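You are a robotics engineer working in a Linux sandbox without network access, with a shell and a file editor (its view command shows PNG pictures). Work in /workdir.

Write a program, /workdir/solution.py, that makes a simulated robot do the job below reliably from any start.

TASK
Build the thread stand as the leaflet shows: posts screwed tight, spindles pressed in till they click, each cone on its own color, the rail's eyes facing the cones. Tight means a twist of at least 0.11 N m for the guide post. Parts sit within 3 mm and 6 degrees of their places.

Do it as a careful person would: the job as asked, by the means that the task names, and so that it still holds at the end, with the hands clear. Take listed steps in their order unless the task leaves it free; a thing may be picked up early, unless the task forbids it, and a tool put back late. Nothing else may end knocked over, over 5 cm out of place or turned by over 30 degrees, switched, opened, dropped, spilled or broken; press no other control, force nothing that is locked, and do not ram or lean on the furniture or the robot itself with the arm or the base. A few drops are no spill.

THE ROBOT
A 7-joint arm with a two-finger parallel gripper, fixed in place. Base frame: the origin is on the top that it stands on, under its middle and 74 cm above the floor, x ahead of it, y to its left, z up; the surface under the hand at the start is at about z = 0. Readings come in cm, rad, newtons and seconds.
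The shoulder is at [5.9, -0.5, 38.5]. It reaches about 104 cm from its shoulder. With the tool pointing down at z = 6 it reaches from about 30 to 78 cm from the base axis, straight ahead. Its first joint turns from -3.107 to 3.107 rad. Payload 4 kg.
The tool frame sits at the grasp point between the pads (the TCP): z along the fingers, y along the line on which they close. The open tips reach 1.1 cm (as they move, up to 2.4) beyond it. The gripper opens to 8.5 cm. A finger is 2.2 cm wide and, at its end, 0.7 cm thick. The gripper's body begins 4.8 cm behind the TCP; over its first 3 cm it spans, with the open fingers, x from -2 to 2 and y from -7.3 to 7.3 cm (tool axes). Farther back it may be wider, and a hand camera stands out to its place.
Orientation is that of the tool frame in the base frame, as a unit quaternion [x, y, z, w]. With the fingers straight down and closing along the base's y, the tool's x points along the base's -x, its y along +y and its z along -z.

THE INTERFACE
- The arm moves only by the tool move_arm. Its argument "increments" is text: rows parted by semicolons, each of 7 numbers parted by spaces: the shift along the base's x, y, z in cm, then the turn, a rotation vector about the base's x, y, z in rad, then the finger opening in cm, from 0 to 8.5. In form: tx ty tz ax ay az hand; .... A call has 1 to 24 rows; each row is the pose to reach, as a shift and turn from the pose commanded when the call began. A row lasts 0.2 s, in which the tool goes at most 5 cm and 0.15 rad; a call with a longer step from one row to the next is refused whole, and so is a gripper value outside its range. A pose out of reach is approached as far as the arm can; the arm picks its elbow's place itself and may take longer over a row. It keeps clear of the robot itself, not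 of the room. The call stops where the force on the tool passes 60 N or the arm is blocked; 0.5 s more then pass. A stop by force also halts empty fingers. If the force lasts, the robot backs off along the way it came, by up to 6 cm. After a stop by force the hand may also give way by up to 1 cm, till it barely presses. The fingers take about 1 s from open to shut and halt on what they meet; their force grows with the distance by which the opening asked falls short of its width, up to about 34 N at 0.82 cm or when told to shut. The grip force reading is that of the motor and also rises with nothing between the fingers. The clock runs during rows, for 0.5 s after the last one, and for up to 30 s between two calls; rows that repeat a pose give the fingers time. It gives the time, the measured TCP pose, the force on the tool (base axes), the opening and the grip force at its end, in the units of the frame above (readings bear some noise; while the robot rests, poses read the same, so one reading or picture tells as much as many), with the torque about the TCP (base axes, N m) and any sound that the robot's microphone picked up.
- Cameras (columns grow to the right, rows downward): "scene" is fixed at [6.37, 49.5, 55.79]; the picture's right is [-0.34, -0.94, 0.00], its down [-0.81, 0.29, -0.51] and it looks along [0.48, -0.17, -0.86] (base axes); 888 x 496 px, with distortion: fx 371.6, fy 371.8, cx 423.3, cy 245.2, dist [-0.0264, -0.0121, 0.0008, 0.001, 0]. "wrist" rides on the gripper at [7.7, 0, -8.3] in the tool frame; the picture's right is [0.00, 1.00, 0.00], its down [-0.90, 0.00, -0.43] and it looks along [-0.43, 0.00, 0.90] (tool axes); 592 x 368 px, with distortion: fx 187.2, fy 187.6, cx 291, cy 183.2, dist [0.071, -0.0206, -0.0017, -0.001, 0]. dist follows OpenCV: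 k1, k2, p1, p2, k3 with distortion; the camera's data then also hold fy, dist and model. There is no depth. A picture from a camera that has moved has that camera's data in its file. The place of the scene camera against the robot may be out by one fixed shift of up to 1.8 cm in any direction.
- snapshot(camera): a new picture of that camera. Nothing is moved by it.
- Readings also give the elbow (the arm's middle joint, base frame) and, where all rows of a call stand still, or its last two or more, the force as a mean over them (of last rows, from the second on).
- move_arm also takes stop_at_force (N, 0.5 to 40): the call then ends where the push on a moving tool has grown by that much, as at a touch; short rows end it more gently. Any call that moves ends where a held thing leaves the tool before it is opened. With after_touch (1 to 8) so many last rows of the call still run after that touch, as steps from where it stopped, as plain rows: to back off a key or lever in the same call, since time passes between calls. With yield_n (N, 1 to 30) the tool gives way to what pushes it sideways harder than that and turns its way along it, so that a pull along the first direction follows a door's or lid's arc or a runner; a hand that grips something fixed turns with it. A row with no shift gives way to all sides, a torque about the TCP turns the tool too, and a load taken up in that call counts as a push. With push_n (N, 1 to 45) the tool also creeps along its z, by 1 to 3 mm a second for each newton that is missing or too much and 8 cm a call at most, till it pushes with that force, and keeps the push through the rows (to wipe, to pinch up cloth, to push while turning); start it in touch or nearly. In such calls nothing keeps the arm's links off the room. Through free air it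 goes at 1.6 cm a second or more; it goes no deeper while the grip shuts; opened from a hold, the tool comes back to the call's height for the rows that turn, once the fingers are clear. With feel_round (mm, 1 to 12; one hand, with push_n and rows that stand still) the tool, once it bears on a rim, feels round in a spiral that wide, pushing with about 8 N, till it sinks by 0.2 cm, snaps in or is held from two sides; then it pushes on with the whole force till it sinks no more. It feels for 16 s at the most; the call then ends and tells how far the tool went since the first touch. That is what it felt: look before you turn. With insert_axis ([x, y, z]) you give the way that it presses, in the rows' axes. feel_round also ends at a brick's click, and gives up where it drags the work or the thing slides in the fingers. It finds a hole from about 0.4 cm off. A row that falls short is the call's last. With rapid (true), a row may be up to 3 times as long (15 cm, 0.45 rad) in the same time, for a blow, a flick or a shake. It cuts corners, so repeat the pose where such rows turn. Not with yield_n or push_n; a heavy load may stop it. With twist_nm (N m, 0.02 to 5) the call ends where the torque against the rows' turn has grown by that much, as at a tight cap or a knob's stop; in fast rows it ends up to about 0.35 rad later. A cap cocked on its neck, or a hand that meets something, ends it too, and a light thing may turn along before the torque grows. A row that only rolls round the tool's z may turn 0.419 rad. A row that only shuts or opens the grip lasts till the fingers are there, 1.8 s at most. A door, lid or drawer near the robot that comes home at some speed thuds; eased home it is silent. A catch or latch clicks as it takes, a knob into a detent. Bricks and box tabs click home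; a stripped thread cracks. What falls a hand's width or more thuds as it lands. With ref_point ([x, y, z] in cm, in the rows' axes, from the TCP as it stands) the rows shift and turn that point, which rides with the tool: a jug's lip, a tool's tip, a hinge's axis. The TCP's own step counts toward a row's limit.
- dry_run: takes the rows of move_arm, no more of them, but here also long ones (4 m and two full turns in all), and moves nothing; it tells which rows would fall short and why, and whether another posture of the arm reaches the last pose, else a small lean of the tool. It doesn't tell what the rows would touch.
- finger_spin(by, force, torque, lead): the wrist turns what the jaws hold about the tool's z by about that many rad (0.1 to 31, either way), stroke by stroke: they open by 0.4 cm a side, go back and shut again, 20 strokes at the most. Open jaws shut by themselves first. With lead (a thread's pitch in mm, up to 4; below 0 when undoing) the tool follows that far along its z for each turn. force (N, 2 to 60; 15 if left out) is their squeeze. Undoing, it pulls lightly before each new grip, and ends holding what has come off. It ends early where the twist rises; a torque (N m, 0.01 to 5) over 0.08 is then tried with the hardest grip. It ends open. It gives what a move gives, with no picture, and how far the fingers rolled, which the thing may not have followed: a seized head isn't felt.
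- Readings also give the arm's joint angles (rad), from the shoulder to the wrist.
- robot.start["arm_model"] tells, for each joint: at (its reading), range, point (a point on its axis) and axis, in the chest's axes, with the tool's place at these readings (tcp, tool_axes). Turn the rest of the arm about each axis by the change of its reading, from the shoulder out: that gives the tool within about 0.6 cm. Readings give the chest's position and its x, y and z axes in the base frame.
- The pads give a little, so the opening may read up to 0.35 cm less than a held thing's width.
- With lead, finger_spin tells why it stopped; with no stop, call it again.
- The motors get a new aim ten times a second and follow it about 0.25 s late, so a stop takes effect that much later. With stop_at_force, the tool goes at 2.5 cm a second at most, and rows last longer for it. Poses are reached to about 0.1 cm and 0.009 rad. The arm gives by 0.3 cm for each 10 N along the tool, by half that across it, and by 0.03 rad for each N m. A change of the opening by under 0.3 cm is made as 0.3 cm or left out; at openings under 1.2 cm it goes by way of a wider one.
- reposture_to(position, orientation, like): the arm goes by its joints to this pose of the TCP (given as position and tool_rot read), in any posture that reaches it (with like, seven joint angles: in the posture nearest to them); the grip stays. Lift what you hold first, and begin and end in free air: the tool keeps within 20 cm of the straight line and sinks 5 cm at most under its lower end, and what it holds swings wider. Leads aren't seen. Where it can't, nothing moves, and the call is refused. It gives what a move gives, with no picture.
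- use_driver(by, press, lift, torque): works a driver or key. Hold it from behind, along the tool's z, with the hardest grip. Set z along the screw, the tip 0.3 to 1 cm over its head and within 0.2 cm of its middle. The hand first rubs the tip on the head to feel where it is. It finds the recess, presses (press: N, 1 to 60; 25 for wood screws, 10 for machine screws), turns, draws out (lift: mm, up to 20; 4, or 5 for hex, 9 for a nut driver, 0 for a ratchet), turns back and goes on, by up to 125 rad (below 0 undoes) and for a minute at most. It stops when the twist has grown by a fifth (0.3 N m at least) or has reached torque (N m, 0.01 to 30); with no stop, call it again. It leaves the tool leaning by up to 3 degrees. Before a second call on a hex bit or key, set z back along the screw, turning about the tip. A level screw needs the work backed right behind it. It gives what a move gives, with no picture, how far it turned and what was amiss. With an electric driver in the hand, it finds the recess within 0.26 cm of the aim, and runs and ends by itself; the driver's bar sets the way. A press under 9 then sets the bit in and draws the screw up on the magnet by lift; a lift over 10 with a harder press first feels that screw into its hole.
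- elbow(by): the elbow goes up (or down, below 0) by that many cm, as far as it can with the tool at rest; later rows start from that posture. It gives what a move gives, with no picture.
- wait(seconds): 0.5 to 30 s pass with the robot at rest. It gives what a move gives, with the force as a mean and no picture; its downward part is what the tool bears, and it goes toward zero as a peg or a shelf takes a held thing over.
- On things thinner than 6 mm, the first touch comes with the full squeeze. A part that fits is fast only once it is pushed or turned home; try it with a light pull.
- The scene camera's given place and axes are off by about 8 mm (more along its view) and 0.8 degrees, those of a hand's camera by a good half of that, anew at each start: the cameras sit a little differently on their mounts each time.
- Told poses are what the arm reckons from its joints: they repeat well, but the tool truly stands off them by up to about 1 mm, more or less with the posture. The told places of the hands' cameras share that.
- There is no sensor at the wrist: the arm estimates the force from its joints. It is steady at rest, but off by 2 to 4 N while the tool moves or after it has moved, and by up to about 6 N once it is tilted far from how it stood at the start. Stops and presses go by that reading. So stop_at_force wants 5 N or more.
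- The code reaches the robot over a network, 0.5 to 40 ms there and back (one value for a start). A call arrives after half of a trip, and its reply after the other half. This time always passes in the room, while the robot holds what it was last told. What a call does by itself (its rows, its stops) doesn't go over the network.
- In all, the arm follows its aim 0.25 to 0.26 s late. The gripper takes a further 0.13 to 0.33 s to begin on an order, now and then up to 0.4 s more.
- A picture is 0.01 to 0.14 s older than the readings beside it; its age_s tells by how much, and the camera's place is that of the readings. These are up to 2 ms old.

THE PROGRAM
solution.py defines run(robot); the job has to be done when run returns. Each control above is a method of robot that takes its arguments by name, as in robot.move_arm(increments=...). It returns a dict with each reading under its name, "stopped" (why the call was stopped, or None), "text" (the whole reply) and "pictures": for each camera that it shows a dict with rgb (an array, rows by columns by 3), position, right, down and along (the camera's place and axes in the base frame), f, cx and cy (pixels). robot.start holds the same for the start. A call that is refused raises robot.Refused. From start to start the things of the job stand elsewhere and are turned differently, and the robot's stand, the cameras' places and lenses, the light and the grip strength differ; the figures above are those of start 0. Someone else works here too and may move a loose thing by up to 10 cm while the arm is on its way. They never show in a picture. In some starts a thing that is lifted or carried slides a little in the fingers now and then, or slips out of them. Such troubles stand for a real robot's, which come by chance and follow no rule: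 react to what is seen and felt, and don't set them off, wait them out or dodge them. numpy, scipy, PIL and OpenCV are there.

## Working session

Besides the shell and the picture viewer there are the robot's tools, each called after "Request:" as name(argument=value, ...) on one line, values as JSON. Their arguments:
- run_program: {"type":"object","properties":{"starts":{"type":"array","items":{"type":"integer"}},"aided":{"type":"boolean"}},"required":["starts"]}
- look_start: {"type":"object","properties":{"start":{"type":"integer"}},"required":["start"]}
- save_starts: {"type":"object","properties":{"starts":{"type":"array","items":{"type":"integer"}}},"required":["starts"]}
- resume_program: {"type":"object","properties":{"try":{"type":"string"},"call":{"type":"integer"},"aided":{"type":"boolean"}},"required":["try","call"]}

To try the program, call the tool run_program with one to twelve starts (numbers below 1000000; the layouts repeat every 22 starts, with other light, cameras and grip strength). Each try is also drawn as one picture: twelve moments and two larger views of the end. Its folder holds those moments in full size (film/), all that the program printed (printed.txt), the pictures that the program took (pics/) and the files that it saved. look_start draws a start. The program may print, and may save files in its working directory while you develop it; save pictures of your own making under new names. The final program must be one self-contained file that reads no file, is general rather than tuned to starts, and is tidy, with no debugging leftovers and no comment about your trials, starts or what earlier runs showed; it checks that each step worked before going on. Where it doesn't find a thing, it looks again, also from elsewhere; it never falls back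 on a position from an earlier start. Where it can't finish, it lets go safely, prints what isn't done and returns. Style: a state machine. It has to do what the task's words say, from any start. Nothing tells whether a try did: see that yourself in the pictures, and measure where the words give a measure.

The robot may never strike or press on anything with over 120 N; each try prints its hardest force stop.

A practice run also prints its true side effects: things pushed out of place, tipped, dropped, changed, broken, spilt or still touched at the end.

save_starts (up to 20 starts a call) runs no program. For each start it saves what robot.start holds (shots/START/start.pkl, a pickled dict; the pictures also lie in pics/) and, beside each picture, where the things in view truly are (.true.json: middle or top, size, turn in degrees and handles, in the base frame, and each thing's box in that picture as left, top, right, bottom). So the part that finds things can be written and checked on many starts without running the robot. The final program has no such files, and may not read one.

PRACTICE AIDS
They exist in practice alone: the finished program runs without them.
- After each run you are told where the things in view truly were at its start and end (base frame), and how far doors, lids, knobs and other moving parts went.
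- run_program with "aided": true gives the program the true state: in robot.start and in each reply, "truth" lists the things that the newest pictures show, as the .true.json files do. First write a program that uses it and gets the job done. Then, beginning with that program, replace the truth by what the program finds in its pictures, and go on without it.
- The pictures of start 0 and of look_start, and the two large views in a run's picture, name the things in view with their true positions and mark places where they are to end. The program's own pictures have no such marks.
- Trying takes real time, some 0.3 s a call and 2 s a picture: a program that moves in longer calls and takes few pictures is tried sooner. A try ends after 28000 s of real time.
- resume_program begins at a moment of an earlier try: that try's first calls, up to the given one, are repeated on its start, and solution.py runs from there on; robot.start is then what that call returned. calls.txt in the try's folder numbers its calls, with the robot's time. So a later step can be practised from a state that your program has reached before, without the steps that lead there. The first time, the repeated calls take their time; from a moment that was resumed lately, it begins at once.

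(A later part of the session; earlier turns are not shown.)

```bash
cd /workdir && cat src/20_shapes.py; cat src/10_geometry.py
```

```text
# ---------------------------------------------------------------- the things

MAT_TOP, HOLDER_TOP, BASE_TOP = 1.3, 2.7, 3.9
MAT_HALF = np.array([44.0, 19.0])  # its y points to the robot's side
LEAFLET_TOP, LEAFLET_LEAN = 27.0, 66 * DEG
# The base's frame: origin in the yellow ring, x toward the brass ring, y toward the studs.
BOARD_MIDDLE, BOARD_HALF = np.array([3.3, 2.5]), np.array([16.5, 6.5])
RINGS = {"pink": (-8.21, 0.0), "yellow": (0.0, 0.0), "blue": (8.21, 0.0)}
RING_RADII = (2.1, 3.5)
STUDS = ((-10.21, 7.02), (10.21, 7.02))
STUD_HEIGHT, THREAD = 1.2, 0.4  # the thread takes a post down the last of the way
BRASS_RING, BRASS_RADIUS, BRASS_HEIGHT = (16.15, 0.5), 2.75, 0.8


class Block:
    """A convex solid, given by its faces' normals and offsets in a frame."""

    def __init__(self, pose, normals, offsets):
        self.pose, self.normals, self.offsets = pose, np.array(normals, float), np.array(offsets, float)

    @classmethod
    def between(cls, pose, low, high):
        return cls(pose, np.vstack([np.eye(3), -np.eye(3)]), np.r_[high, -np.array(low)])

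    def distance(self, points):
        return (self.pose.local(points) @ self.normals.T - self.offsets).max(-1)


class Bank:
    """Everything beyond the clear table on the robot's side of the mat: it rises as the leaflet leans."""

    def __init__(self, mat, stations, clear):
        self.mat, self.stations, self.clear = mat, stations, clear

    def distance(self, points):
        q = self.mat.local(points)
        front = MAT_HALF[1] + np.interp(q[..., 0], self.stations, self.clear)
        return np.maximum((front - q[..., 1]) * np.sin(LEAFLET_LEAN) + points[..., 2] * np.cos(LEAFLET_LEAN),
                          points[..., 2] - LEAFLET_TOP)


class Lathe:
    """A round part along its z.

    The profile lists (height, radius, material above), where "any" is any colour but the part's own and a "shaded"
    stretch is seldom seen; body is the span of heights in the part's own colours; marks are circles that show on it:
    (height, radius, way out as radial and axial, material within).
    """

    def __init__(self, profile, body, marks=()):
        self.h, self.r = np.array([row[:2] for row in profile], float).T
        self.h += 1e-4 * np.arange(len(profile))
        self.materials = [row[2] for row in profile]
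        self.length = self.h[-1]
        self.body, self.marks = body, marks
        self.colours = sorted(set(self.materials) - {"any", "shaded"})
        h, r, rows = np.r_[0, self.h, self.length], np.r_[0, self.r, 0], []
        for i, material in enumerate([self.materials[0], *self.materials]):
            rise, flare = h[i + 1] - h[i], r[i + 1] - r[i]
            width = np.hypot(rise, flare)
            turns = np.array([-50, 0, 50] if rise > 2 * abs(flare) else [-135, -45, 45, 135]) * DEG
            steps = min(int(np.ceil(width / 0.9)), 10)
            for t, turn in grid((np.arange(steps) + 0.5) / steps, turns):
                radius = r[i] + t * flare
                rows.append(((h[i] + t * rise, radius, turn, rise / width, -flare / width,
                              radius * width / steps * (turns[1] - turns[0])), material))
        self.patches, self.patch_materials = map(np.array, zip(*rows))

    def radius(self, h):
        return np.interp(h, self.h, self.r)

    def distance(self, points):
        rho, h = np.hypot(points[..., 0], points[..., 1])[..., None], points[..., 2:]
        nearest = np.clip(h, self.h[:-1], self.h[1:])
        return np.hypot(np.maximum(rho - self.radius(nearest), 0), h - nearest).min(-1)

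    def pieces(self):
        """Point sets whose hulls make up the part."""
        rims = [circle(0, 0, h, r, 14)[0] for h, r in zip(self.h, self.r)]
        return [np.vstack(pair) for pair in zip(rims, rims[1:])]

    def balls(self):
        """Rows of x, y, z, radius that fill the part."""
        if self.r.max() < 1:
            h = np.linspace(self.r[0], self.length - self.r[-1], 12)
            return np.c_[0 * h, 0 * h, h, self.radius(h)]
        rims = [circle(0, 0, h, self.radius(h) - 0.5, 10)[0] for h in np.linspace(0.5, self.length - 0.6, 4)]
        return np.c_[np.vstack(rims), np.full(40, 0.5)]

    def hides(self, points, directions):
        steps = np.geomspace(0.12, self.length, 22)[:, None, None]
        q = points + steps * directions
        within = (q[..., 2] > 0) & (q[..., 2] < self.length)
        return (within & (np.hypot(q[..., 0], q[..., 1]) < self.radius(q[..., 2]) - 0.015)).any(0)

    def edges(self, eye):
        """Edge points seen from the eye: (points, tangents, ways out, material within)."""
        rows = []
        rho, phi = np.hypot(*eye[:2]), bearing(eye)
        for i, material in enumerate(self.materials[:-1]):
            rise, flare = self.h[i + 1] - self.h[i], self.r[i + 1] - self.r[i]
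            cosine = (self.r[i] + flare / rise * (eye[2] - self.h[i])) / (rho + 1e-9)
            if rise > 0.5 and abs(cosine) < 1:
                for side in (-1, 1):
                    out = heading(phi + side * np.arccos(cosine))
                    for t in np.linspace(0.1, 0.9, int(3 + 1.5 * rise)):
                        rows.append((out * (self.r[i] + t * flare) + UP * (self.h[i] + t * rise),
                                     out * flare + UP * rise, out, material))
        for i, (h, r) in enumerate(zip(self.h, self.r)):
            lean = UP * np.sign(h - self.length / 2) * 0.7
            material = self.materials[min(i, len(self.h) - 2)]
            rows += [(p, t, np.cross(t, UP) + lean, material) for p, t in zip(*circle(0, 0, h, r, 28))]
        outline = len(rows)
        for h, r, radial, axial, material in self.marks:
            rows += [(p, t, radial * np.cross(t, UP) + axial * UP, material) for p, t in zip(*circle(0, 0, h, r, 20))
                     if (h, material) != (self.h[-1].round(1), "vivid") or (eye - p) @ np.cross(t, UP) < 1]
        points, tangents, outs, materials = map(np.array, zip(*rows))
        to_eye = unit(eye - points)
        keep = ~self.hides(points, to_eye)
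        keep[:outline] &= ~self.hides(points, -to_eye)[:outline]
        return points[keep], tangents[keep], outs[keep], materials[keep]


class Bar(Lathe):
    """The rail: z along it, x toward its eyes, y along its two holes. Its colour is judged on the rod within it."""

    half, holes, eyes = np.array([1.2, 0.65]), (1.4, 21.8), (3.39, 11.6, 19.81)

    def __init__(self):
        super().__init__([(0, 0.6, "teal"), (23.2, 0.6, "teal")], body=(0, 23.2))
        self.block = Block.between(Pose([0, 0, 0]), [*-self.half, 0], [*self.half, self.length])
        self.hole_centres = np.outer(self.holes, UP)

    def radius(self, h):
        return np.full_like(h, self.half[0], float)

    def distance(self, points):
        eyes = [np.linalg.norm(points - [2.3, 0, h], axis=-1) - 1.0 for h in self.eyes]
        return np.min([self.block.distance(points), *eyes], 0)

    def pieces(self):
        return [grid(self.half[0] * np.array([-1, 1]), self.half[1] * np.array([-1, 1]), [h, h + self.length / 4])
                for h in np.arange(4) * self.length / 4]

    def balls(self):
        centres = np.vstack([grid([-0.55, 0.55], [0], np.linspace(0.65, self.length - 0.65, 16)),
                             grid([2.5], [0], self.eyes)])
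        return np.c_[centres, np.full(len(centres), 0.65)]

    def edges(self, eye):
        axes, half = np.eye(3), np.r_[self.half, self.length / 2]
        middle, rows = UP * half[2], []
        for a, b, along in ((0, 1, 2), (0, 2, 1), (1, 2, 0)):
            for sa, sb in grid([-1, 1], [-1, 1]):
                corner = middle + sa * half[a] * axes[a] + sb * half[b] * axes[b]
                if (sa * (eye - corner)[a] > 0) != (sb * (eye - corner)[b] > 0):
                    rows += [(corner + t * half[along] * axes[along], axes[along], sa * axes[a] + sb * axes[b], "teal")
                             for t in np.linspace(-0.85, 0.85, 30 if along == 2 else 6)]
        face = np.sign(eye[1]) * half[1]
        for h in self.holes:
            for p, t in zip(*circle(0, 0, 0, 0.45, 12)):
                rows.append(([p[0], face, h + p[1]], [t[0], 0, t[1]], [-p[0], 0, -p[1]], "any"))
        for h, radius in grid(self.eyes, [0.48, 0.72]):
            if np.linalg.norm(eye - [2.6, 0, h]) < 16:
                for p, t in zip(*circle(0, 0, 0, radius, 14)):
                    out = np.sign(radius - 0.6) * np.array([p[0], 0, p[1]])
                    rows.append(([2.6 + p[0], 0, h + p[1]], [t[0], 0, t[1]], out, "warm"))
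        return tuple(map(np.array, zip(*rows)))


class Board:
    """The base's markings, as edges to measure it by."""

    def edges(self, eye):
        rows = []
        for colour, (x, y) in RINGS.items():
            for radius, side in zip(RING_RADII, (-1, 1)):
                rows += [(p, t, side * np.cross(t, UP), colour) for p, t in zip(*circle(x, y, 0, radius, 36))]
        for a in (0, 1):
            for side in (-1, 1):
                out, along = side * np.eye(3)[a], np.eye(3)[1 - a]
                edge = np.r_[BOARD_MIDDLE, 0] + out * BOARD_HALF[a]
                if (eye - edge) @ out < -0.5:
                    rows += [(edge + t * BOARD_HALF[1 - a] * along, along, out, "wood")
                             for t in np.linspace(-0.9, 0.9, int(2 * BOARD_HALF[1 - a]))]
        return tuple(map(np.array, zip(*rows)))


def cone_shape(colour):
    return Lathe([(0, 2.68, "any"), (0.3, 2.68, "shaded"), (0.3, 2.38, "shaded"), (0.76, 2.58, colour),
                  (7.96, 2.05, colour), (8.39, 1.8, colour), (8.69, 0.95, "any"), (9.4, 0.95, "any")], body=(0.76, 8.0),
                 marks=[(9.4, 0.64, -1, 0, "light"), (9.4, 0.95, -1, 0, "vivid"), (8.71, 0.95, -1, 1, "vivid"),
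                        (0, 1.05, -1, 0, "light"), (0.76, 2.58, 0.3, -1, "vivid")])


POST = Lathe([(0, 0.9, "any"), (1.6, 0.9, "brown"), (14.5, 0.9, "brown"), (14.5, 0.4, "any"), (15.85, 0.4, "any"),
              (16, 0.25, "any")], body=(1.6, 14.5), marks=[(1.6, 0.9, 0.3, -1, "brown")])
SPINDLE = Lathe([(0, 0.28, "black"), (0.15, 0.4, "black"), (1.3, 0.4, "black"), (1.3, 0.8, "black"),
                 (3.2, 0.8, "black"), (3.4, 0.5, "black"), (8.05, 0.5, "black"), (8.3, 0.3, "black")], body=(0, 8.3))
CUSHION = Lathe([(0, 2.19, "brown"), (2.0, 2.19, "shaded"), (2.0, 1.9, "red"), (2.7, 2.12, "red"), (3.15, 2.05, "red"),
                 (3.6, 1.7, "red"), (3.95, 1.15, "red"), (4.1, 0.3, "red")], body=(0, 4.1),
                marks=[(2.03, 1.91, 1, -0.5, "light")])
RAIL, BOARD = Bar(), Board()
PALM = Block.between(Pose([0, 0, 0]), [-2, -7.3, -12], [2, 7.3, -4.8])  # in the tool's frame


def fingertip(opening):
    """How far the fingertips reach beyond the TCP."""
    return 2.4 - 0.093 * max(opening / 2 - 0.5, 0) ** 2


def hand_pieces(opening):
    """Point sets, in the tool's frame, whose hulls cover the hand in the wrist camera's picture."""
    y, z = opening / 2, fingertip(opening)
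    pieces = [grid([-2, 2.1], [-2, 2], [-7, -4.9])]
    for side in ([1, 1, 1], [1, -1, 1]):
        pad = grid([-1.1, 1.1], [y, y + 0.75], [z - 3.8, z])
        back = np.vstack([grid([-0.8, 0.8], [y + 0.7], [z - 0.5]), grid([-0.8, 0.8], [y + 0.5, y + 1.5], [z - 3.8])])
        joint = np.vstack([grid([-2, 2], [y, y + 1.3], [z - 3.9]), grid([-2, 2], [y - 0.2, y + 3.2], [z - 5.2])])
        pieces += [side * pad, side * back, side * np.vstack([joint, grid([-2, 2], [1.0, 6.5], [-8.0])])]
    return pieces


def hand_balls(opening):
    """Rows of x, y, z, radius that fill the hand and the wrist, in the tool's frame."""
    y, z = opening / 2, fingertip(opening)
    half = [(x, y + 0.38, z - back, 0.42) for x in (-0.7, 0, 0.7) for back in (0.4, 1.2, 2.2)]
    half += [(x, y + 0.8, z - 3.2, 0.8) for x in (-0.5, 0.5)]
    half += [(x, y + out, z - 5.0, 1.1) for x in (-1, 1) for out in (0.8, 2.2)]
    half += [(x, (y + 2.2 + 5.6) / 2 + 0.3, (z - 5.0 - 7.5) / 2, 1.3) for x in (-0.8, 0.8)]
    half += [(x, 5.4 + 0.15 * y, -7.8, 1.4) for x in (-0.7, 0.7)]
    body = [(0, 0, -10.5, 4.3), (0, 0, -14, 4.5), (0, 0, -18, 5), (0, 0, -22, 5), (0, 0, -26.5, 5.2), (0, 0, -31, 6),
            (5, 0, -10.5, 2.3), (8.2, -1.2, -9.8, 2.1), (8.2, 1.2, -9.8, 2.1),
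            (5.5, -2.5, -18, 3), (5.5, 2.5, -18, 3)]
    return np.vstack([half, np.array(half) * [1, -1, 1, 1], body])

"""Builds the thread stand: posts, spindles, cones, pincushion, rail.

Lengths are in cm, angles in rad, forces in N, all in the robot's base frame.
"""
import re
from itertools import islice

import cv2
import numpy as np
from scipy.ndimage import gaussian_filter1d, minimum_filter1d
from scipy.optimize import least_squares
from scipy.spatial.transform import Rotation

# ---------------------------------------------------------------- geometry

UP = np.array([0.0, 0.0, 1.0])
DEG = np.pi / 180


def unit(v):
    return v / (np.linalg.norm(v, axis=-1, keepdims=True) + 1e-12)


def wrap(angle):
    return (angle + np.pi) % (2 * np.pi) - np.pi


def rot(vector):
    return cv2.Rodrigues(np.asarray(vector, float))[0]


def rotvec(matrix):
    return Rotation.from_matrix(matrix).as_rotvec()


def heading(angle):
    return np.array([np.cos(angle), np.sin(angle), 0.0])


def bearing(vector):
    return np.arctan2(vector[1], vector[0])


def angle_between(a, b):
    return np.arccos(np.clip(unit(a) @ unit(b), -1, 1))


def swing(a, b):
    """The shortest rotation that takes direction a to direction b."""
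    return rot(unit(np.cross(a, b) + [1e-9, 0, 0]) * angle_between(a, b))


def at_height(point, z):
    return np.array([point[0], point[1], z])


def circle(x, y, z, radius, count):
    """Points on a level circle, and its tangents there."""
    t = np.linspace(0, 2 * np.pi, count, endpoint=False)
    return (np.c_[x + radius * np.cos(t), y + radius * np.sin(t), z + 0 * t],
            np.c_[-np.sin(t), np.cos(t), 0 * t])


def grid(*axes):
    return np.stack(np.meshgrid(*axes, indexing="ij"), -1).reshape(-1, len(axes))


class Pose:
    def __init__(self, p, R=np.eye(3)):
        self.p, self.R = np.array(p, float), np.array(R, float)

    def __call__(self, points):
        return np.asarray(points, float) @ self.R.T + self.p

    def __matmul__(self, other):
        return Pose(self(other.p), self.R @ other.R)

    def local(self, points):
        return (np.asarray(points, float) - self.p) @ self.R

    def inverse(self):
        return Pose(-self.p @ self.R, self.R.T)

    def shifted(self, shift):
        return Pose(self.p + shift, self.R)

    def nudged(self, step):
        """Shifted by step[:3] and turned by step[3:], both in its own axes."""
        return Pose(self(step[:3]), self.R @ rot(step[3:6]))

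    @property
    def axis(self):
        return self.R[:, 2]

    @property
    def yaw(self):
        return bearing(self.R[:, 0])


def level(point, yaw=0.0):
    return Pose(point, rot(yaw * UP))
```

```bash
cd /workdir && cat src/40_scene.py
```

```text
# ---------------------------------------------------------------- what is known of the table

FOUND, CERTAIN = 0.42, 0.6  # figures of measure() from which a part counts as seen, and as plainly seen
UNKNOWN_TOP = 21.0  # until the table is surveyed, the hand stays over this height


class Part:
    def __init__(self, name, shape):
        self.name, self.shape = name, shape
        self.pose = None  # None while its place is unknown
        self.home = False  # whether it was felt or heard to go all the way into its seat
        self.done = False  # and then seen to stay there
        self.setbacks = 0

    def distance(self, points):
        return self.shape.distance(self.pose.local(points))

    @property
    def middle(self):
        return self.pose(UP * self.shape.length / 2)

    @property
    def upright(self):
        return bool(self.pose.axis[2] > np.cos(12 * DEG))


def along(origin, axis):
    """A pose with this z axis whose x is level."""
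    x = unit(np.cross(UP, axis)) if abs(axis[2]) < 0.999 else unit(np.cross([0, 1, 0], axis))
    return Pose(origin, np.column_stack([x, np.cross(axis, x), axis]))


class Scene:
    def __init__(self):
        self.mount = np.zeros(6)
        self.mat_colour = None
        self.base = self.mat = self.bank = None
        self.holders, self.surveyed = [], False
        self.refuted = []  # places where a part was taken to be and was not
        self.posts = [Part("guide post", POST) for _ in STUDS]
        self.spindles = [Part("spindle", SPINDLE) for _ in RINGS]
        self.cones = {colour: Part(colour + " cone", cone_shape(colour)) for colour in RINGS}
        self.cushion, self.rail = Part("pincushion", CUSHION), Part("rail", RAIL)
        self.parts = [*self.cones.values(), self.rail, *self.posts, *self.spindles, self.cushion]

    def others(self, *but):
        return [part for part in self.parts if part.pose and part not in but]

    def board(self):
        return Block.between(self.base, [*(BOARD_MIDDLE - BOARD_HALF), -BASE_TOP], [*(BOARD_MIDDLE + BOARD_HALF), 0])

    def slabs(self):
        """The flat things that parts may rest on, with the heights of their tops."""
        mat = Block.between(self.mat, [*-MAT_HALF, -5], [*MAT_HALF, 0])
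        return [(mat, MAT_TOP), *((holder, HOLDER_TOP) for holder in self.holders), (self.board(), BASE_TOP)]

    def ground(self, points):
        """The height of what lies under points."""
        low = np.asarray(points) * [1, 1, 0] + 0.5 * UP
        return np.max([np.where(slab.distance(low) < 0, top, 0.0) for slab, top in self.slabs()], 0)

    def room(self, points, floor, but):
        """How far points are from the things that rise over a floor, but for one part."""
        walls = [self.bank, *self.others(but), *(slab for slab, top in self.slabs() if top > floor)]
        return np.min([wall.distance(points) for wall in walls], 0)

    def clearance(self, points, radii, but=(), floors=1.0):
        """The least gap between balls and all that is known; gaps to the flat things count floors times."""
        if not self.surveyed:
            return (points[..., 2] - radii - UNKNOWN_TOP).min(-1)
        flat = [Block(Pose([0, 0, 0]), [UP], [0]), *(slab for slab, _ in self.slabs()),
                Block.between(self.base, [*np.subtract(BRASS_RING, 2.4), -1], [*np.add(BRASS_RING, 2.4), BRASS_HEIGHT]),
                *(Block.between(self.base, [x - 0.3, y - 0.3, -1], [x + 0.3, y + 0.3, STUD_HEIGHT]) for x, y in STUDS)]
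        gaps = [(solid.distance(points) - radii).min(-1) * floors for solid in flat]
        gaps += [(solid.distance(points) - radii).min(-1) for solid in [self.bank, *self.others(*but)]]
        return np.min(gaps, 0)

    def learn_colour(self, views):
        """Takes the mat's colour from just round the base."""
        rim = self.base(grid(np.arange(-14, 21), [-7, -6, 11, 12], [MAT_TOP - BASE_TOP]))
        seen = [view.sample(view.colour, rim) for view in views]
        self.mat_colour = np.median(np.vstack([values[ok] for values, ok in seen]), 0)

    def classify(self, view):
        """Sorts a picture's pixels by material, allowing for its exposure."""
        frame, half = (self.mat, MAT_HALF) if self.mat else (self.base.shifted((MAT_TOP - BASE_TOP) * UP), [30, 16])
        values, ok = view.sample(view.colour, frame(grid(*(np.arange(-h, h) for h in half), [0])))
        ok &= (np.abs(values - self.mat_colour) < [0.08, 0.08, 0.6]).all(-1)
        view.classify([*self.mat_colour[:2], np.median(values[ok, 2]) if ok.sum() > 40 else self.mat_colour[2]])

    def covers(self, part, views, others=None):
        """For each view, where other things hide a part, and where the ring that it belongs in camouflages it."""
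        patches = []
        if part is self.cushion:
            patches = [self.base(np.vstack([circle(*BRASS_RING, z, BRASS_RADIUS, 20)[0] for z in (0, BRASS_HEIGHT)]))]
        for colour in set(part.shape.colours) & set(RINGS):
            inner, outer = (self.base(circle(*RINGS[colour], 0, radius, 20)[0]) for radius in RING_RADII)
            patches = np.stack([inner, outer, np.roll(inner, 1, 0), np.roll(outer, 1, 0)], 1)
        return [view.cover(self.others(part) if others is None else others, patches) for view in views]

    def add_holder(self, parts):
        """A holder lies under parts that stand in a row."""
        feet = np.array([part.pose.p for part in parts if part.pose and part.upright and part.pose.p[2] < 2])
        if len(feet) > 1:
            first, last = max(((a, b) for a in feet for b in feet), key=lambda ab: np.linalg.norm(ab[0] - ab[1]))
            self.holders.append(Block.between(level(at_height(first, 0), bearing(last - first)),
                                              [-2.2, -1.9, 0], [np.linalg.norm(last - first) + 2.2, 1.9, HOLDER_TOP]))

    def sunk_to(self, pose):
        """The height under which a part at this pose is out of sight."""
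        return self.ground(pose.p) + 0.05 if pose.axis[2] > 0.9 else -np.inf

    def lying(self, shape, centres, ways):
        """Origins and axes of a part that lies over these points, headed these ways, on the highest things under it."""
        offsets = np.linspace(-0.46, 0.46, 12) * shape.length
        radii = {RAIL: RAIL.half[1], CUSHION: CUSHION.r.max()}.get(shape, shape.radius(offsets + shape.length / 2))
        heights = self.ground(centres[:, None] + offsets[:, None] * ways[:, None]) + radii
        i, j = grid(range(6), range(6, 12)).T
        slopes = (heights[:, j] - heights[:, i]) / (offsets[j] - offsets[i])
        middles = heights[:, i] - slopes * offsets[i]
        best = np.arange(len(centres)), middles.argmax(1)
        axes = unit(ways + np.outer(slopes[best], UP))
        return centres * [1, 1, 0] + np.outer(middles[best], UP) - shape.length / 2 * axes, axes

    def laid(self, shape, pose, centre, yaw):
        """A pose, turned to a heading and laid down with its middle over a point; the rail lies flat."""
        (origin,), (axis,) = self.lying(shape, centre[None], heading(yaw)[None])
        turned = rot(wrap(yaw - bearing(pose.axis)) * UP) @ pose.R
        if shape is RAIL:
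            flat = along(origin, axis)
            return flat @ level([0, 0, 0], np.pi * (flat.R[:, 0] @ turned[:, 0] < 0))
        return Pose(origin, swing(turned[:, 2], axis) @ turned)

    def resting_poses(self, shape, centres, lying):
        """Origins and axes of a part that stands or lies with its middle over these points."""
        if not lying:
            return centres + self.ground(centres)[:, None] * UP, np.tile(UP, (len(centres), 1))
        ways = np.array([heading(a) for a in np.arange(0, 360, 7.5 if shape.length > 10 else 15) * DEG])
        return self.lying(shape, np.repeat(centres, len(ways), 0), np.tile(ways, (len(centres), 1)))

    def search(self, part, views, near=None, radius=np.inf):
        """Looks for a part anywhere on the table, or near a point; sets its pose and tells whether it is found."""
        shape, part.pose = part.shape, None
        covers = self.covers(part, views)
        cells = self.mat(grid(np.arange(-55, 55, 0.5), np.arange(-21, 32, 0.5), [0])) * [1, 1, 0]
        if near is not None:
            cells = cells[np.linalg.norm((cells - near)[:, :2], axis=-1) < radius]
        cells = cells[self.bank.distance(cells + 2 * UP) > -2]
        shares, guesses = [view.share(shape.colours) for view in views], []
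        for lying in ([True] if shape is RAIL else [False, True]):
            rise = shape.radius(np.array(shape.length / 2)) if lying else shape.length / 2
            middles = cells + (self.ground(cells) + rise)[:, None] * UP
            seen = [view.sample(share, middles, cover) for view, share, cover in zip(views, shares, covers)]
            votes = sum(values * ok for values, ok in seen) / (sum(ok for _, ok in seen) + 0.3)
            centres = cells[np.argsort(-votes)[:min((votes > 0.3).sum(), 400 if lying else 3000)]]
            if len(centres):
                origins, axes = self.resting_poses(shape, centres, lying)
                alike, sight = likeness(shape, origins, axes, views, covers)
                alike, middles = alike * (sight > 0.4), origins + axes * shape.length / 2
                for _ in range(4):
                    i = np.argmax(alike)
                    guesses.append((alike[i], along(origins[i], axes[i])))
                    alike[(np.linalg.norm(middles - middles[i], axis=-1) < 3) & (axes @ axes[i] > 0.5)] = -1
        results = []
        for _, part.pose in [guess for guess in guesses if guess[0] > max(g[0] for g in guesses) - 0.25]:
            quality = self.measure(part, views, rough=True)
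            doubts = sum(np.linalg.norm(place - part.middle) < 2 for place in self.refuted)
            results.append((quality - 0.1 * doubts * (quality < CERTAIN), part.pose))
        quality, part.pose = max(results, key=lambda result: result[0], default=(0, None))
        if quality < FOUND:
            part.pose = None
        return part.pose is not None

    def at_rest(self, part, pose):
        """The pose of plain rest that a pose is close to, or None."""
        shape, ground = part.shape, float(self.ground(pose.p))
        if pose.axis[2] > np.cos(7 * DEG):
            sunk = {(POST, HOLDER_TOP): 1.4, (POST, BASE_TOP): 0 if part.home else -THREAD,
                    (SPINDLE, HOLDER_TOP): 1.3, (SPINDLE, BASE_TOP): 1.25}.get((shape, ground), 0)
            rest = Pose(at_height(pose(UP * shape.length / 2), ground - sunk))
            return rest if abs(rest.p[2] - pose.p[2]) < (1.2 if shape is POST else 0.8) else None
        rest = self.laid(shape, pose, pose(UP * shape.length / 2), bearing(pose.axis))
        askew = np.linalg.norm(rotvec(rest.R @ pose.R.T))
        return rest if askew < (10 if shape is RAIL else 6) * DEG and abs(rest.p[2] - pose.p[2]) < 0.7 else None

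    def measure(self, part, views, rough=False):
        """Refines a part's pose, and gives a figure from 0 to 1 for how well the pictures bear it out."""
        shape, upright, results = part.shape, part.upright, []
        covers, floor = self.covers(part, views), self.sunk_to(part.pose)

        def freedom(shift, height, lean, turn):
            frame = level(pose(UP * shape.length / 2), bearing(pose.axis))
            return Freedom(frame, [shift, shift, height, lean, lean, 0 if upright else turn])

        for askew in ((0, 1) if rough else (0,)):
            pose = part.pose
            if rough:
                loose = freedom(0.8, 0.6 * askew, 0.1 * askew, 0.15)
                pose = improve_likeness(shape, pose, loose, views, covers, floor)
                loose = freedom(0.5, 0.5 * askew, 0.05 * askew, 0.1)
                pose = fit_edges(shape, pose, loose, views, covers, (9, 6, 4), floor)[0]
                pose = self.find_ferrule(pose, views) if shape is POST and not upright else pose
            rest = self.at_rest(part, pose)
            pose, wobble = rest or pose, 0.01 if shape in (POST, SPINDLE) or not upright else 0.002
            tight = freedom(0.5, 0.05, wobble, 0.08) if rest else freedom(0.5, 0.3, 0.03, 0.08)
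            pose, met = fit_edges(shape, pose, tight, views, covers, floor=floor)
            alike, sight = likeness(shape, pose.p[None], pose.axis[None], views, covers, floor)
            quality = (2 * alike[0] + met) / 3 * min(sight[0] / 0.3, 1) if alike[0] > 0.2 and met > 0.35 else 0.0
            results.append((quality - 0.05 * (rest is None), pose))
        quality, pose = max(results, key=lambda result: result[0])
        part.pose = self.find_eyes(pose, views) if shape is RAIL and (rough or part.home) else pose
        return quality

    def measure_held(self, part, tool, view):
        """Refines the pose of a part in the fingers: it may have slid or swung along the pads, and a cone may rock."""
        shape, covers, floor, results = part.shape, self.covers(part, [view], []), self.sunk_to(part.pose), []
        rock, sway = 0.05 if part in self.cones.values() else 0.004, 0 if shape is CUSHION else 0.15
        wide = Freedom(tool @ Pose(1.5 * UP), [0.8, 0.1, 1.0, rock, sway, 0])
        narrow = Freedom(wide.frame, [0.12, 0.08, 0.15, rock / 2, sway / 6, 0.004])
        origins = part.pose.p - np.outer(np.arange(-2, 4.1, 0.25), UP)
        alike = likeness(shape, origins, np.tile(part.pose.axis, (len(origins), 1)), [view], covers, floor)[0]
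        sagged = Pose(origins[np.argmax(alike)], part.pose.R)
        likeliest = [improve_likeness(shape, pose, wide, [view], covers, floor) for pose in (part.pose, sagged)]
        afar = [fit_edges(shape, pose, wide, [view], covers, (16, 10, 6), floor)[0] for pose in (part.pose, *likeliest)]
        for start in [part.pose, sagged, *afar]:
            pose, met = fit_edges(shape, start, narrow, [view], covers, floor=floor)
            alike = likeness(shape, pose.p[None], pose.axis[None], [view], covers, floor)[0][0]
            results.append(((alike + met) / 2 - 0.08 * (start is not part.pose), pose))
        quality, part.pose = max(results, key=lambda result: result[0])
        return quality

    def is_missing(self, part, view):
        """Whether a picture has a good sight of a part's place and does not show it there."""
        alike, sight = likeness(part.shape, part.pose.p[None], part.pose.axis[None], [view],
                                self.covers(part, [view]), self.sunk_to(part.pose))
        return sight[0] > 0.5 and alike[0] < 0.12 and np.linalg.norm(part.middle - view.pose.p) < 50

    def move_base(self, pose):
        pose = level(pose.p, pose.yaw)
        for part in self.others():
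            if part.done:
                part.pose = pose @ self.base.inverse() @ part.pose
        self.base = pose

    def track_base(self, views):
        """Measures the base anew, and shifts what is fixed on it; tells whether it is seen."""
        known = self.base
        for moved in (False, True):
            if moved:
                guess = search_base(views, known.p, 16)[0]
                self.move_base(Pose(at_height(guess.p, known.p[2]), guess.R))
            covers = [view.cover(self.others()) for view in views]
            if sum(view.find_edges(BOARD, self.base, cover, 2)[3] for view, cover in zip(views, covers)) < 50:
                break
            base, met = fit_edges(BOARD, self.base, Freedom(self.base, [0.5, 0.5, 0, 0, 0, 0.03]), views, covers,
                                  (12, 8, 5, 3, 2) if moved else (5, 3, 2))
            if met > 0.55:
                self.move_base(base)
                return True
        self.move_base(known)
        return False

    @staticmethod
    def find_eyes(pose, views):
        """The rail's pose with its x on the side where thin rings stand out from what lies within and round them."""
        rings = np.array([np.vstack([circle(2.6, h, 0, r, 12)[0] for h in RAIL.eyes]) for r in (0.15, 0.6, 1.05)])

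        def contrast(trial, view, shift):
            (within, wire, without), seen = view.sample(view.colour, trial(rings[..., [0, 2, 1]] + shift * UP))
            return (np.sqrt(((wire - within) * (wire - without) @ [1, 1, 0.25]).clip(0)) * seen.all(0)).sum()

        def evidence(trial):
            return sum(max(contrast(trial, view, shift) for shift in (-0.3, 0, 0.3)) for view in views)

        return max((pose, pose @ level([0, 0, 0], np.pi)), key=evidence)

    @staticmethod
    def find_ferrule(pose, views):
        """A lying post's pose with its origin at the end where the brass is as wide as the post."""
        off, side, h = grid([0.62, 1.35], [-1, 1], [0.3, 0.6, 0.9, 1.2]).T

        def brass(trial, view):
            across = unit(np.cross(trial.axis, view.pose.p - trial.p))
            blue, seen = view.sample(view.colour[..., 1], trial(np.outer(h, UP)) + np.outer(off * side, across))
            (on, beside), seen = blue.reshape(2, -1), seen.reshape(2, -1).all(0)
            return (beside - on)[seen].sum()

        return max((pose, along(pose(POST.length * UP), -pose.axis)),
                   key=lambda trial: sum(brass(trial, view) for view in views))
```

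```bash
cd /workdir && ls runs | tail -14; cat dev/trial.py; cat dev/lib.py; tail -30 runs/022_start6/trace.txt | cut -c1-200
```

```text
021_start7
021_start8
022_start0
022_start1
022_start10
022_start11
022_start2
022_start3
022_start4
022_start5
022_start6
022_start7
022_start8
022_start9

# ---- dev: lays parts against walls and frees them again
_LIMIT = 560
_Job = Job
class Job(_Job):
    phase, k, used, shoves = 'new', None, (), 0
    def walls(s, part):
        S = s.scene; out = []
        for x, y, a in ((3.3, -4, -90), (3.3, 9, 90), (-13.2, 2.5, 180), (19.8, 2.5, 0), (-3, -4, -90), (10, -4, -90), (-3, 9, 90), (10, 9, 90)):
            if part.shape is SPINDLE or x == 3.3 or part.shape is POST and abs(a) == 90: out.append((S.base([x, y, 0]), heading(S.base.yaw + a * DEG), 'base'))
        for h in S.holders:
            mid = (h.offsets[0] - h.offsets[3]) / 2
            if part.shape is SPINDLE or part.shape is POST and mid > 5:
                for side in (-1, 1): out.append((h.pose([mid, side * 1.9, 0]), side * h.pose.R[:, 1], 'holder'))
        if part is not S.rail and S.rail.pose: out.append((S.rail.pose([-1.2, 0, 11.6]), -S.rail.pose.R[:, 0] * [1, 1, 0], 'rail'))
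        return out
    def sidepush(s, part, mid, n, dist):
        arm = s.arm; ch = []
        r = 3.4 if part.shape is RAIL else 0.9
        for turn, pitch in grid(np.arange(0, 360, 90) * DEG, [0, .25, -.25]):
            first = tool_at(at_height(mid + n * (r + 1.9), MAT_TOP + .25 + abs(pitch)), bearing(n) + turn, pitch) @ Pose(-2.4 * UP)
            last = first.shifted(-n * (dist + 1.9 - (1.1 if abs(np.sin(turn)) < .5 else .75) - .05))
            if s.planner.workable(first, 4) and s.planner.workable(last, 4) and arm.clearance([first, last, first.shifted(3 * UP)], 0, but=[part], floors=10).min() > .4:
                ch.append((s.planner.strain(first) + 3 * abs(pitch) + (abs(np.sin(turn)) < .5), len(ch), first, last))
        return min(ch)[2:] if ch else None
    def choose(s):
        S, arm = s.scene, s.arm
        if s.k is None: s.k = int(abs(s.robot.start['position'][0] * 100 + s.robot.start['position'][1] * 300)); s.rng = np.random.default_rng(s.k)
        if s.phase == 'laid':
            c, n, kind = s.wall; part = s.part; s.phase = 'test'; s.shoves = 0
            near = ((part.pose(part.shape.balls()[:, :3]) - c) @ n - part.shape.balls()[:, 3])
            far = ((part.pose(part.shape.balls()[:, :3]) - part.middle) @ n + part.shape.balls()[:, 3]).max()
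            r = 3.4 if part.shape is RAIL else 0.9
            st = s.sidepush(part, part.middle, n, near.min() + r - (1.2 if part.shape is RAIL and far < 2.6 else far)) if abs(part.pose.axis @ n) < .4 and near.min() < 7 else None
            _say('   SIDEPUSH', part.name, kind, near.min(), bool(st)); _print(f'[{part.name} to {kind} {bool(st)}]', end=' ')
            if st:
                arm.set_fingers(0); arm.travel(st[0].shifted(4 * UP)); arm.go_straight(st[0], step=.5, stop_at_force=10); arm.go_straight(st[1], step=.25, stop_at_force=8)
                part.pose = part.pose.shifted(-n * near.min()); arm.shift(.5 * n); arm.back_out(UP)
                return s.inspect
        if s.phase == 'test':
            s.seat = next(seat for seat in s.seats if s.part in seat.parts)
            if s.part is not s.inspected: return s.inspect
            if s.shoves < 4 and not (s.planner.to_seat(s.part, s.seat) or s.planner.to_free_spot(s.part, s.seat)):
                s.shoves += 1; s.inspected = None; s.plan = None; return s.shove
            _say('   FREED', s.shoves); _print(f'shoves {s.shoves};', end=' '); s.phase = 'new'
            s.used += (s.part,)
        for _ in range(4):
            s.k += 1; parts = [p for p in (S.spindles, S.posts, S.spindles, [S.rail])[s.k % 4] if p.pose]
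            s.part = part = min(parts, key=lambda p: (p not in s.used, s.rng.random())); s.seat = next(seat for seat in s.seats if part in seat.parts)
            walls = s.walls(part)
            for i in s.rng.permutation(len(walls)):
                c, n, kind = s.wall = walls[i]; spot = at_height(c + n * (4.8 if part.shape is RAIL else 3.8), MAT_TOP); goals = []
                for yaw in bearing(n) + np.array([-1, 1]) * np.pi / 2:
                    g = S.laid(part.shape, part.pose, spot, yaw); b = part.shape.balls()
                    if S.clearance(g(b[:, :3]) + .3 * UP, b[:, 3], [part], 10) > .8 and (S.ground(g(b[:, :3])) == MAT_TOP).all():
                        g = along(at_height(g.p, MAT_TOP + .5), unit(heading(yaw) * .7 + UP)) if part.upright else g
                        goals += [(0, g @ level([0, 0, 0], a)) for a in (np.arange(0, 360, 30) * DEG if part.upright else [0])]
                s.plan = goals and s.sidepush(part, spot, n, 2.9) and S.ground(spot + 4 * n) == MAT_TOP and s.planner.pair(part, goals, fetch=not part.upright)
                if s.plan:
                    s.phase = 'laid'; s.arm.right_elbow(); return s.approach
        return s.finish
    def recover(s):
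        if s.phase == 'laid': s.phase = 'test'; s.shoves = 0
        return _Job.recover(s)
_p0 = _patch
def _patch():
    global Job
    T, Job = Job, _Job; _p0(); Job = T
import sys,time,glob,pickle,json; sys.path.insert(0,'/workdir/dev')
for _f in sorted(glob.glob('/workdir/src/*.py')): exec(compile(open(_f).read(),_f,'exec'))
np.set_printoptions(suppress=True,precision=3,linewidth=200)
PAL=dict(mat=(120,130,150),wood=(230,190,130),carpet=(170,140,150),white=(255,255,255),pink=(255,0,200),yellow=(255,255,0),blue=(0,0,255),teal=(0,220,200),black=(0,0,0),brown=(110,50,0),red=(255,0,0))
def seg(v):
    im=sum(v.shares[k].astype(np.float32)[...,None]*PAL[k] for k in PAL)+np.maximum(1-sum(v.shares[k].astype(np.float32) for k in PAL),0)[...,None]*[0,255,0]
    im[v.hand>0]=im[v.hand>0]*.5+[0,60,0]; return im
def mont(f,ims,cols=3,sc=1):
    ims=[cv2.resize(np.clip(i,0,255).astype(np.uint8),None,fx=sc,fy=sc,interpolation=cv2.INTER_AREA if sc<1 else cv2.INTER_CUBIC) for i in ims]
    h=max(i.shape[0] for i in ims); w=max(i.shape[1] for i in ims); ims=[np.pad(i,((0,h-i.shape[0]),(0,w-i.shape[1]),(0,0))) for i in ims]
    while len(ims)%cols: ims.append(ims[0]*0)
    cv2.imwrite(f,np.vstack([np.hstack(ims[i:i+cols]) for i in range(0,len(ims),cols)])[:,:,::-1])
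def mkview(vv,mount=np.zeros(6)):
    l=vv['last']; return View(vv['pic'],mount,Pose(l['position'],Rotation.from_quat(l['tool_rot']).as_matrix()),l['grip_width'])
def truth_of(d):
    T={}
    for vv in d['views']+[d['start']]:
        for t in vv['truth']: T[t['name'],tuple(t['centre'])]=t
    return list(T.values())
def rgb(v): return v.light**(1/2.2)*255
def overlay(v,shape,pose,sc=4,pad=14,cover=None,floor=-9):
    pts=shape.edges(pose.local(v.pose.p))[0]; px,ok=v.project(pose(pts))
    if ok.sum()<3: return np.zeros((8,8,3))
    lo=np.maximum(px[ok].min(0)-pad,0).astype(int); hi=(px[ok].max(0)+pad).astype(int)
    im=cv2.resize(rgb(v)[lo[1]:hi[1],lo[0]:hi[0]],None,fx=sc,fy=sc,interpolation=cv2.INTER_CUBIC).clip(0,255).astype(np.uint8)
    for q in px[ok]: cv2.circle(im,tuple(((q-lo+.5)*sc).astype(int)),1,(0,255,0),-1)
    for q in v.find_edges(shape,pose,v.hand if cover is None else cover,2,floor)[1]: cv2.circle(im,tuple(((q-lo+.5)*sc).astype(int)),1,(255,0,0),-1)
    return im
def load_scene(s):
    from d0 import DS
    cal=pickle.load(open('/workdir/dev/cal.pkl','rb')); d=DS[s]
    S=Scene(); S.mount=cal[s][0]; S.base=level(cal[s][1],cal[s][2]); vs=[mkview(v,S.mount) for v in d['views']]
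    S.learn_colour(vs[:3]); [S.classify(v) for v in vs]
    S.mat,a=search_mat(vs[:4],S.base(np.r_[BOARD_MIDDLE,0])); S.bank=search_bank(vs,S.mat)
    return S,vs,truth_of(d)
def load_log(run):
    L=pickle.load(open(f'/workdir/runs/{run}/log.pkl','rb')); return L
def pose_of(r): return Pose(r['position'],Rotation.from_quat(r['tool_rot']).as_matrix())
def log_view(L,n,mount,cam='wrist'):
    p=dict(L[n][2]['pictures'][cam]); p['rgb']=cv2.imdecode(p['rgb'],1)
    k=n
    while not (isinstance(L[k][2],dict) and 'position' in L[k][2]): k-=1
    return View(p,mount,pose_of(L[k][2]),L[k][2]['grip_width']) if cam=='wrist' else View(p,np.zeros(6))
class Run:
    """pictures of a try, by call number"""
    def __init__(s,run):
        s.d=f'/workdir/runs/{run}'; s.calls={int(l.split()[0]):(float(l.split()[1]),l.split()[3]) for l in open(s.d+'/calls.txt') if l.split()[0].isdigit()}
        files=sorted(glob.glob(s.d+'/pics/*.png'),key=lambda f:int(f.split('/')[-1].split('_')[0]))[2:]
        s.files=dict(zip([n for n,c in s.calls.items() if c[1]=='snapshot'],files))
        s.start=int(run.split('start')[1]); s.L=None
        import os
        if os.path.exists(s.d+'/log.pkl'): s.L=pickle.load(open(s.d+'/log.pkl','rb')); st=s.L[0][2]
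        else: st=pickle.load(open(f'/workdir/shots/{s.start}/start.pkl','rb'))
        w=st['pictures']['wrist']; u,_,vt=np.linalg.svd(np.column_stack([w['right'],w['down'],w['along']]))
        s.cam=pose_of(st).inverse()@Pose(w['position'],u@vt); s.S=None
    def pic(s,n):
        p=json.load(open(s.files[n][:-4]+'.json')); p['rgb']=cv2.imread(s.files[n])[:,:,::-1]; return p
    def reply(s,n):
        while not (isinstance(s.L[n][2],dict) and 'position' in s.L[n][2]): n-=1
        return s.L[n][2]
    def view(s,n,opening=8.5):
        p=s.pic(n); u,_,vt=np.linalg.svd(np.column_stack([p['right'],p['down'],p['along']]))
        tool=Pose(p['position'],u@vt)@s.cam.inverse()
        if s.L: tool,opening=pose_of(s.reply(n)),s.reply(n)['grip_width']
        v=View(p,s.S.mount if s.S else np.zeros(6),tool,opening)
        if s.S and s.S.mat_colour is not None: s.S.classify(v)
        return v
    def near(s,t0,t1=None): return [n for n in s.files if t0<=s.calls[n][0]<=(t1 or t0+1)]
    def scene(s):
        import os
        S=s.S=Scene(); ns=[n for n in s.files if 'wrist' in s.files[n]][:10]; vs=[s.view(n) for n in ns]; f=s.d+'/scene.pkl'
        if os.path.exists(f):
            d=pickle.load(open(f,'rb')); S.mount,S.mat_colour=d['mount'],d['mc']; S.base,S.mat=Pose(*d['base']),Pose(*d['mat']); S.bank=Bank(S.mat,*d['bank'])
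            for p,q in zip(S.parts,d['parts']): p.pose=Pose(*q)
        else:
            S.base=search_base(vs[:1],vs[0].pose([0,0,40]),35)[0]; S.learn_colour(vs[:6]); [S.classify(v) for v in vs]
            S.mount,S.base,m=calibrate(vs,S.base); S.mat=search_mat(vs[:6],S.base([*BOARD_MIDDLE,0]))[0]; S.bank=search_bank(vs[:6],S.mat)
            for p in S.parts: S.search(p,vs[:6])
            pickle.dump(dict(mount=S.mount,mc=S.mat_colour,base=(S.base.p,S.base.R),mat=(S.mat.p,S.mat.R),bank=(S.bank.stations,S.bank.clear),parts=[(p.pose.p,p.pose.R) for p in S.parts]),open(f,'wb'))
        S.add_holder(S.posts); S.add_holder(S.spindles); S.surveyed=True
        return S
    def build(s,k):
        """puts the first k parts in their seats"""
        S=s.S
        for seat,p in list(zip(seats_of(S),[*S.posts,*S.spindles,*S.cones.values(),S.cushion,S.rail]))[:k]:
            z={POST:0,SPINDLE:-1.25}.get(p.shape,seat.home); pt=S.base([*seat.place,z])
            p.pose=rail_at(pt,S.base.yaw-np.pi/2) if p.shape is RAIL else Pose(pt); p.home=p.done=True
    def sheet(s,ns,f='/workdir/v/a.png',cols=3,sc=.72):
        ims=[]
        for n in ns:
            im=s.pic(n)['rgb'].copy(); cv2.putText(im,f'#{n} t={s.calls[n][0]:.0f}',(5,22),0,.7,(255,255,0),2); ims.append(im)
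        mont(f,ims,cols,sc)
   #136 move_a {'stop_a': 10} [47.7, 46.05, 3.94] F [0.8, -0.8, -3.2] w 0.0   
   #137 move_a {'stop_a': 10} [51.67, 45.9, 3.92] F [0.1, -1.6, -1.9] w 0.0   
== inspect #139 t=240 guide post q=[-0.4  1.   0.4  1.  -0.3]
   base True [38.76 38.61  3.9 ] -41.09 [0.09 0.13 0.  ]
   measure #146 guide post q=0.71 at [55.36 38.27  2.17] err [ 0.06  0.07 -0.03] tilt 90.1/90 yaw -48.3/42.0
   measure #149 guide post q=0.71 at [55.37 38.26  2.16] err [ 0.07  0.06 -0.04] tilt 90.0/90 yaw -48.3/42.0
   FREED 4
   #150 elbow {'by': 15} [53.96, 27.3, 12.9] F [1.7, 0.6, 2.5] w 8.53   
== approach #150 t=255 spindle q=[-0.2  1.8 -1.1  0.5  2.2]
   base True [38.79 38.63  3.9 ] -41.17 [0.12 0.14 0.  ]
   measure #154 spindle q=0.85 at [67.57 30.9   5.55] err [ 0.07  0.1  -0.05] tilt 0.1/0
== grip #154 t=259 spindle q=[ 0.5  1.1 -0.6  1.   1. ]
   #156 move_a {'stop_a': 12} [67.54, 30.93, 7.3] F [1.3, -1.2, -1.1] w 2.81   
== lift #157 t=265 spindle q=[ 0.5  1.  -0.7  0.9  1. ]
   held #159 q=0.88 slid [-0.01  0.01 -0.  ] [-0.01  0.16 -0.01] at [67.46 30.91  9.04] err [0.06 0.11 0.04] tilt 0.2/0
== carry #159 t=266 spindle q=[ 0.5  1.  -0.7  1.   1. ]
== put_down #161 t=270 spindle q=[ 1.   0.4 -0.5  1.6 -0.5]
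   held #162 q=0.78 slid [-0.03 -0.03 -0.04] [-0.01  0.12 -0.01] at [52.81 45.59  7.02] err [0.11 0.09 0.02] tilt 35.2/35
   #164 move_a {'stop_a': 7} [52.52, 46.58, 6.33] F [-1.9, -1.2, 0.0] w 1.0 stopped in row 12: the force on the tool changed by as much   
== inspect #166 t=276 spindle q=[ 1.   0.3 -0.5  1.6 -0.6]
!! inspect: there is no place to look from
== recover #166 t=276 spindle q=[ 1.   0.3 -0.5  1.6 -0.6]
== let_down #166 t=276 spindle q=[ 1.   0.3 -0.5  1.6 -0.6]
== inspect #168 t=285 spindle q=[ 1.   0.3 -0.4  1.6 -0.6]
!! inspect: there is no place to look from
== recover #168 t=285 spindle q=[ 1.   0.3 -0.4  1.6 -0.6]
== let_down #168 t=285 spindle q=[ 1.   0.3 -0.4  1.6 -0.6]
   FREED 0
== finish #170 t=295 spindle q=[ 1.   0.3 -0.4  1.7 -0.6]
!! Not done: a guide post screwed onto its stud; a guide post screwed onto its stud; a spindle pressed into the blue ring; a spindle pressed into the yellow ring; a spindle pressed into the pink ring;
```

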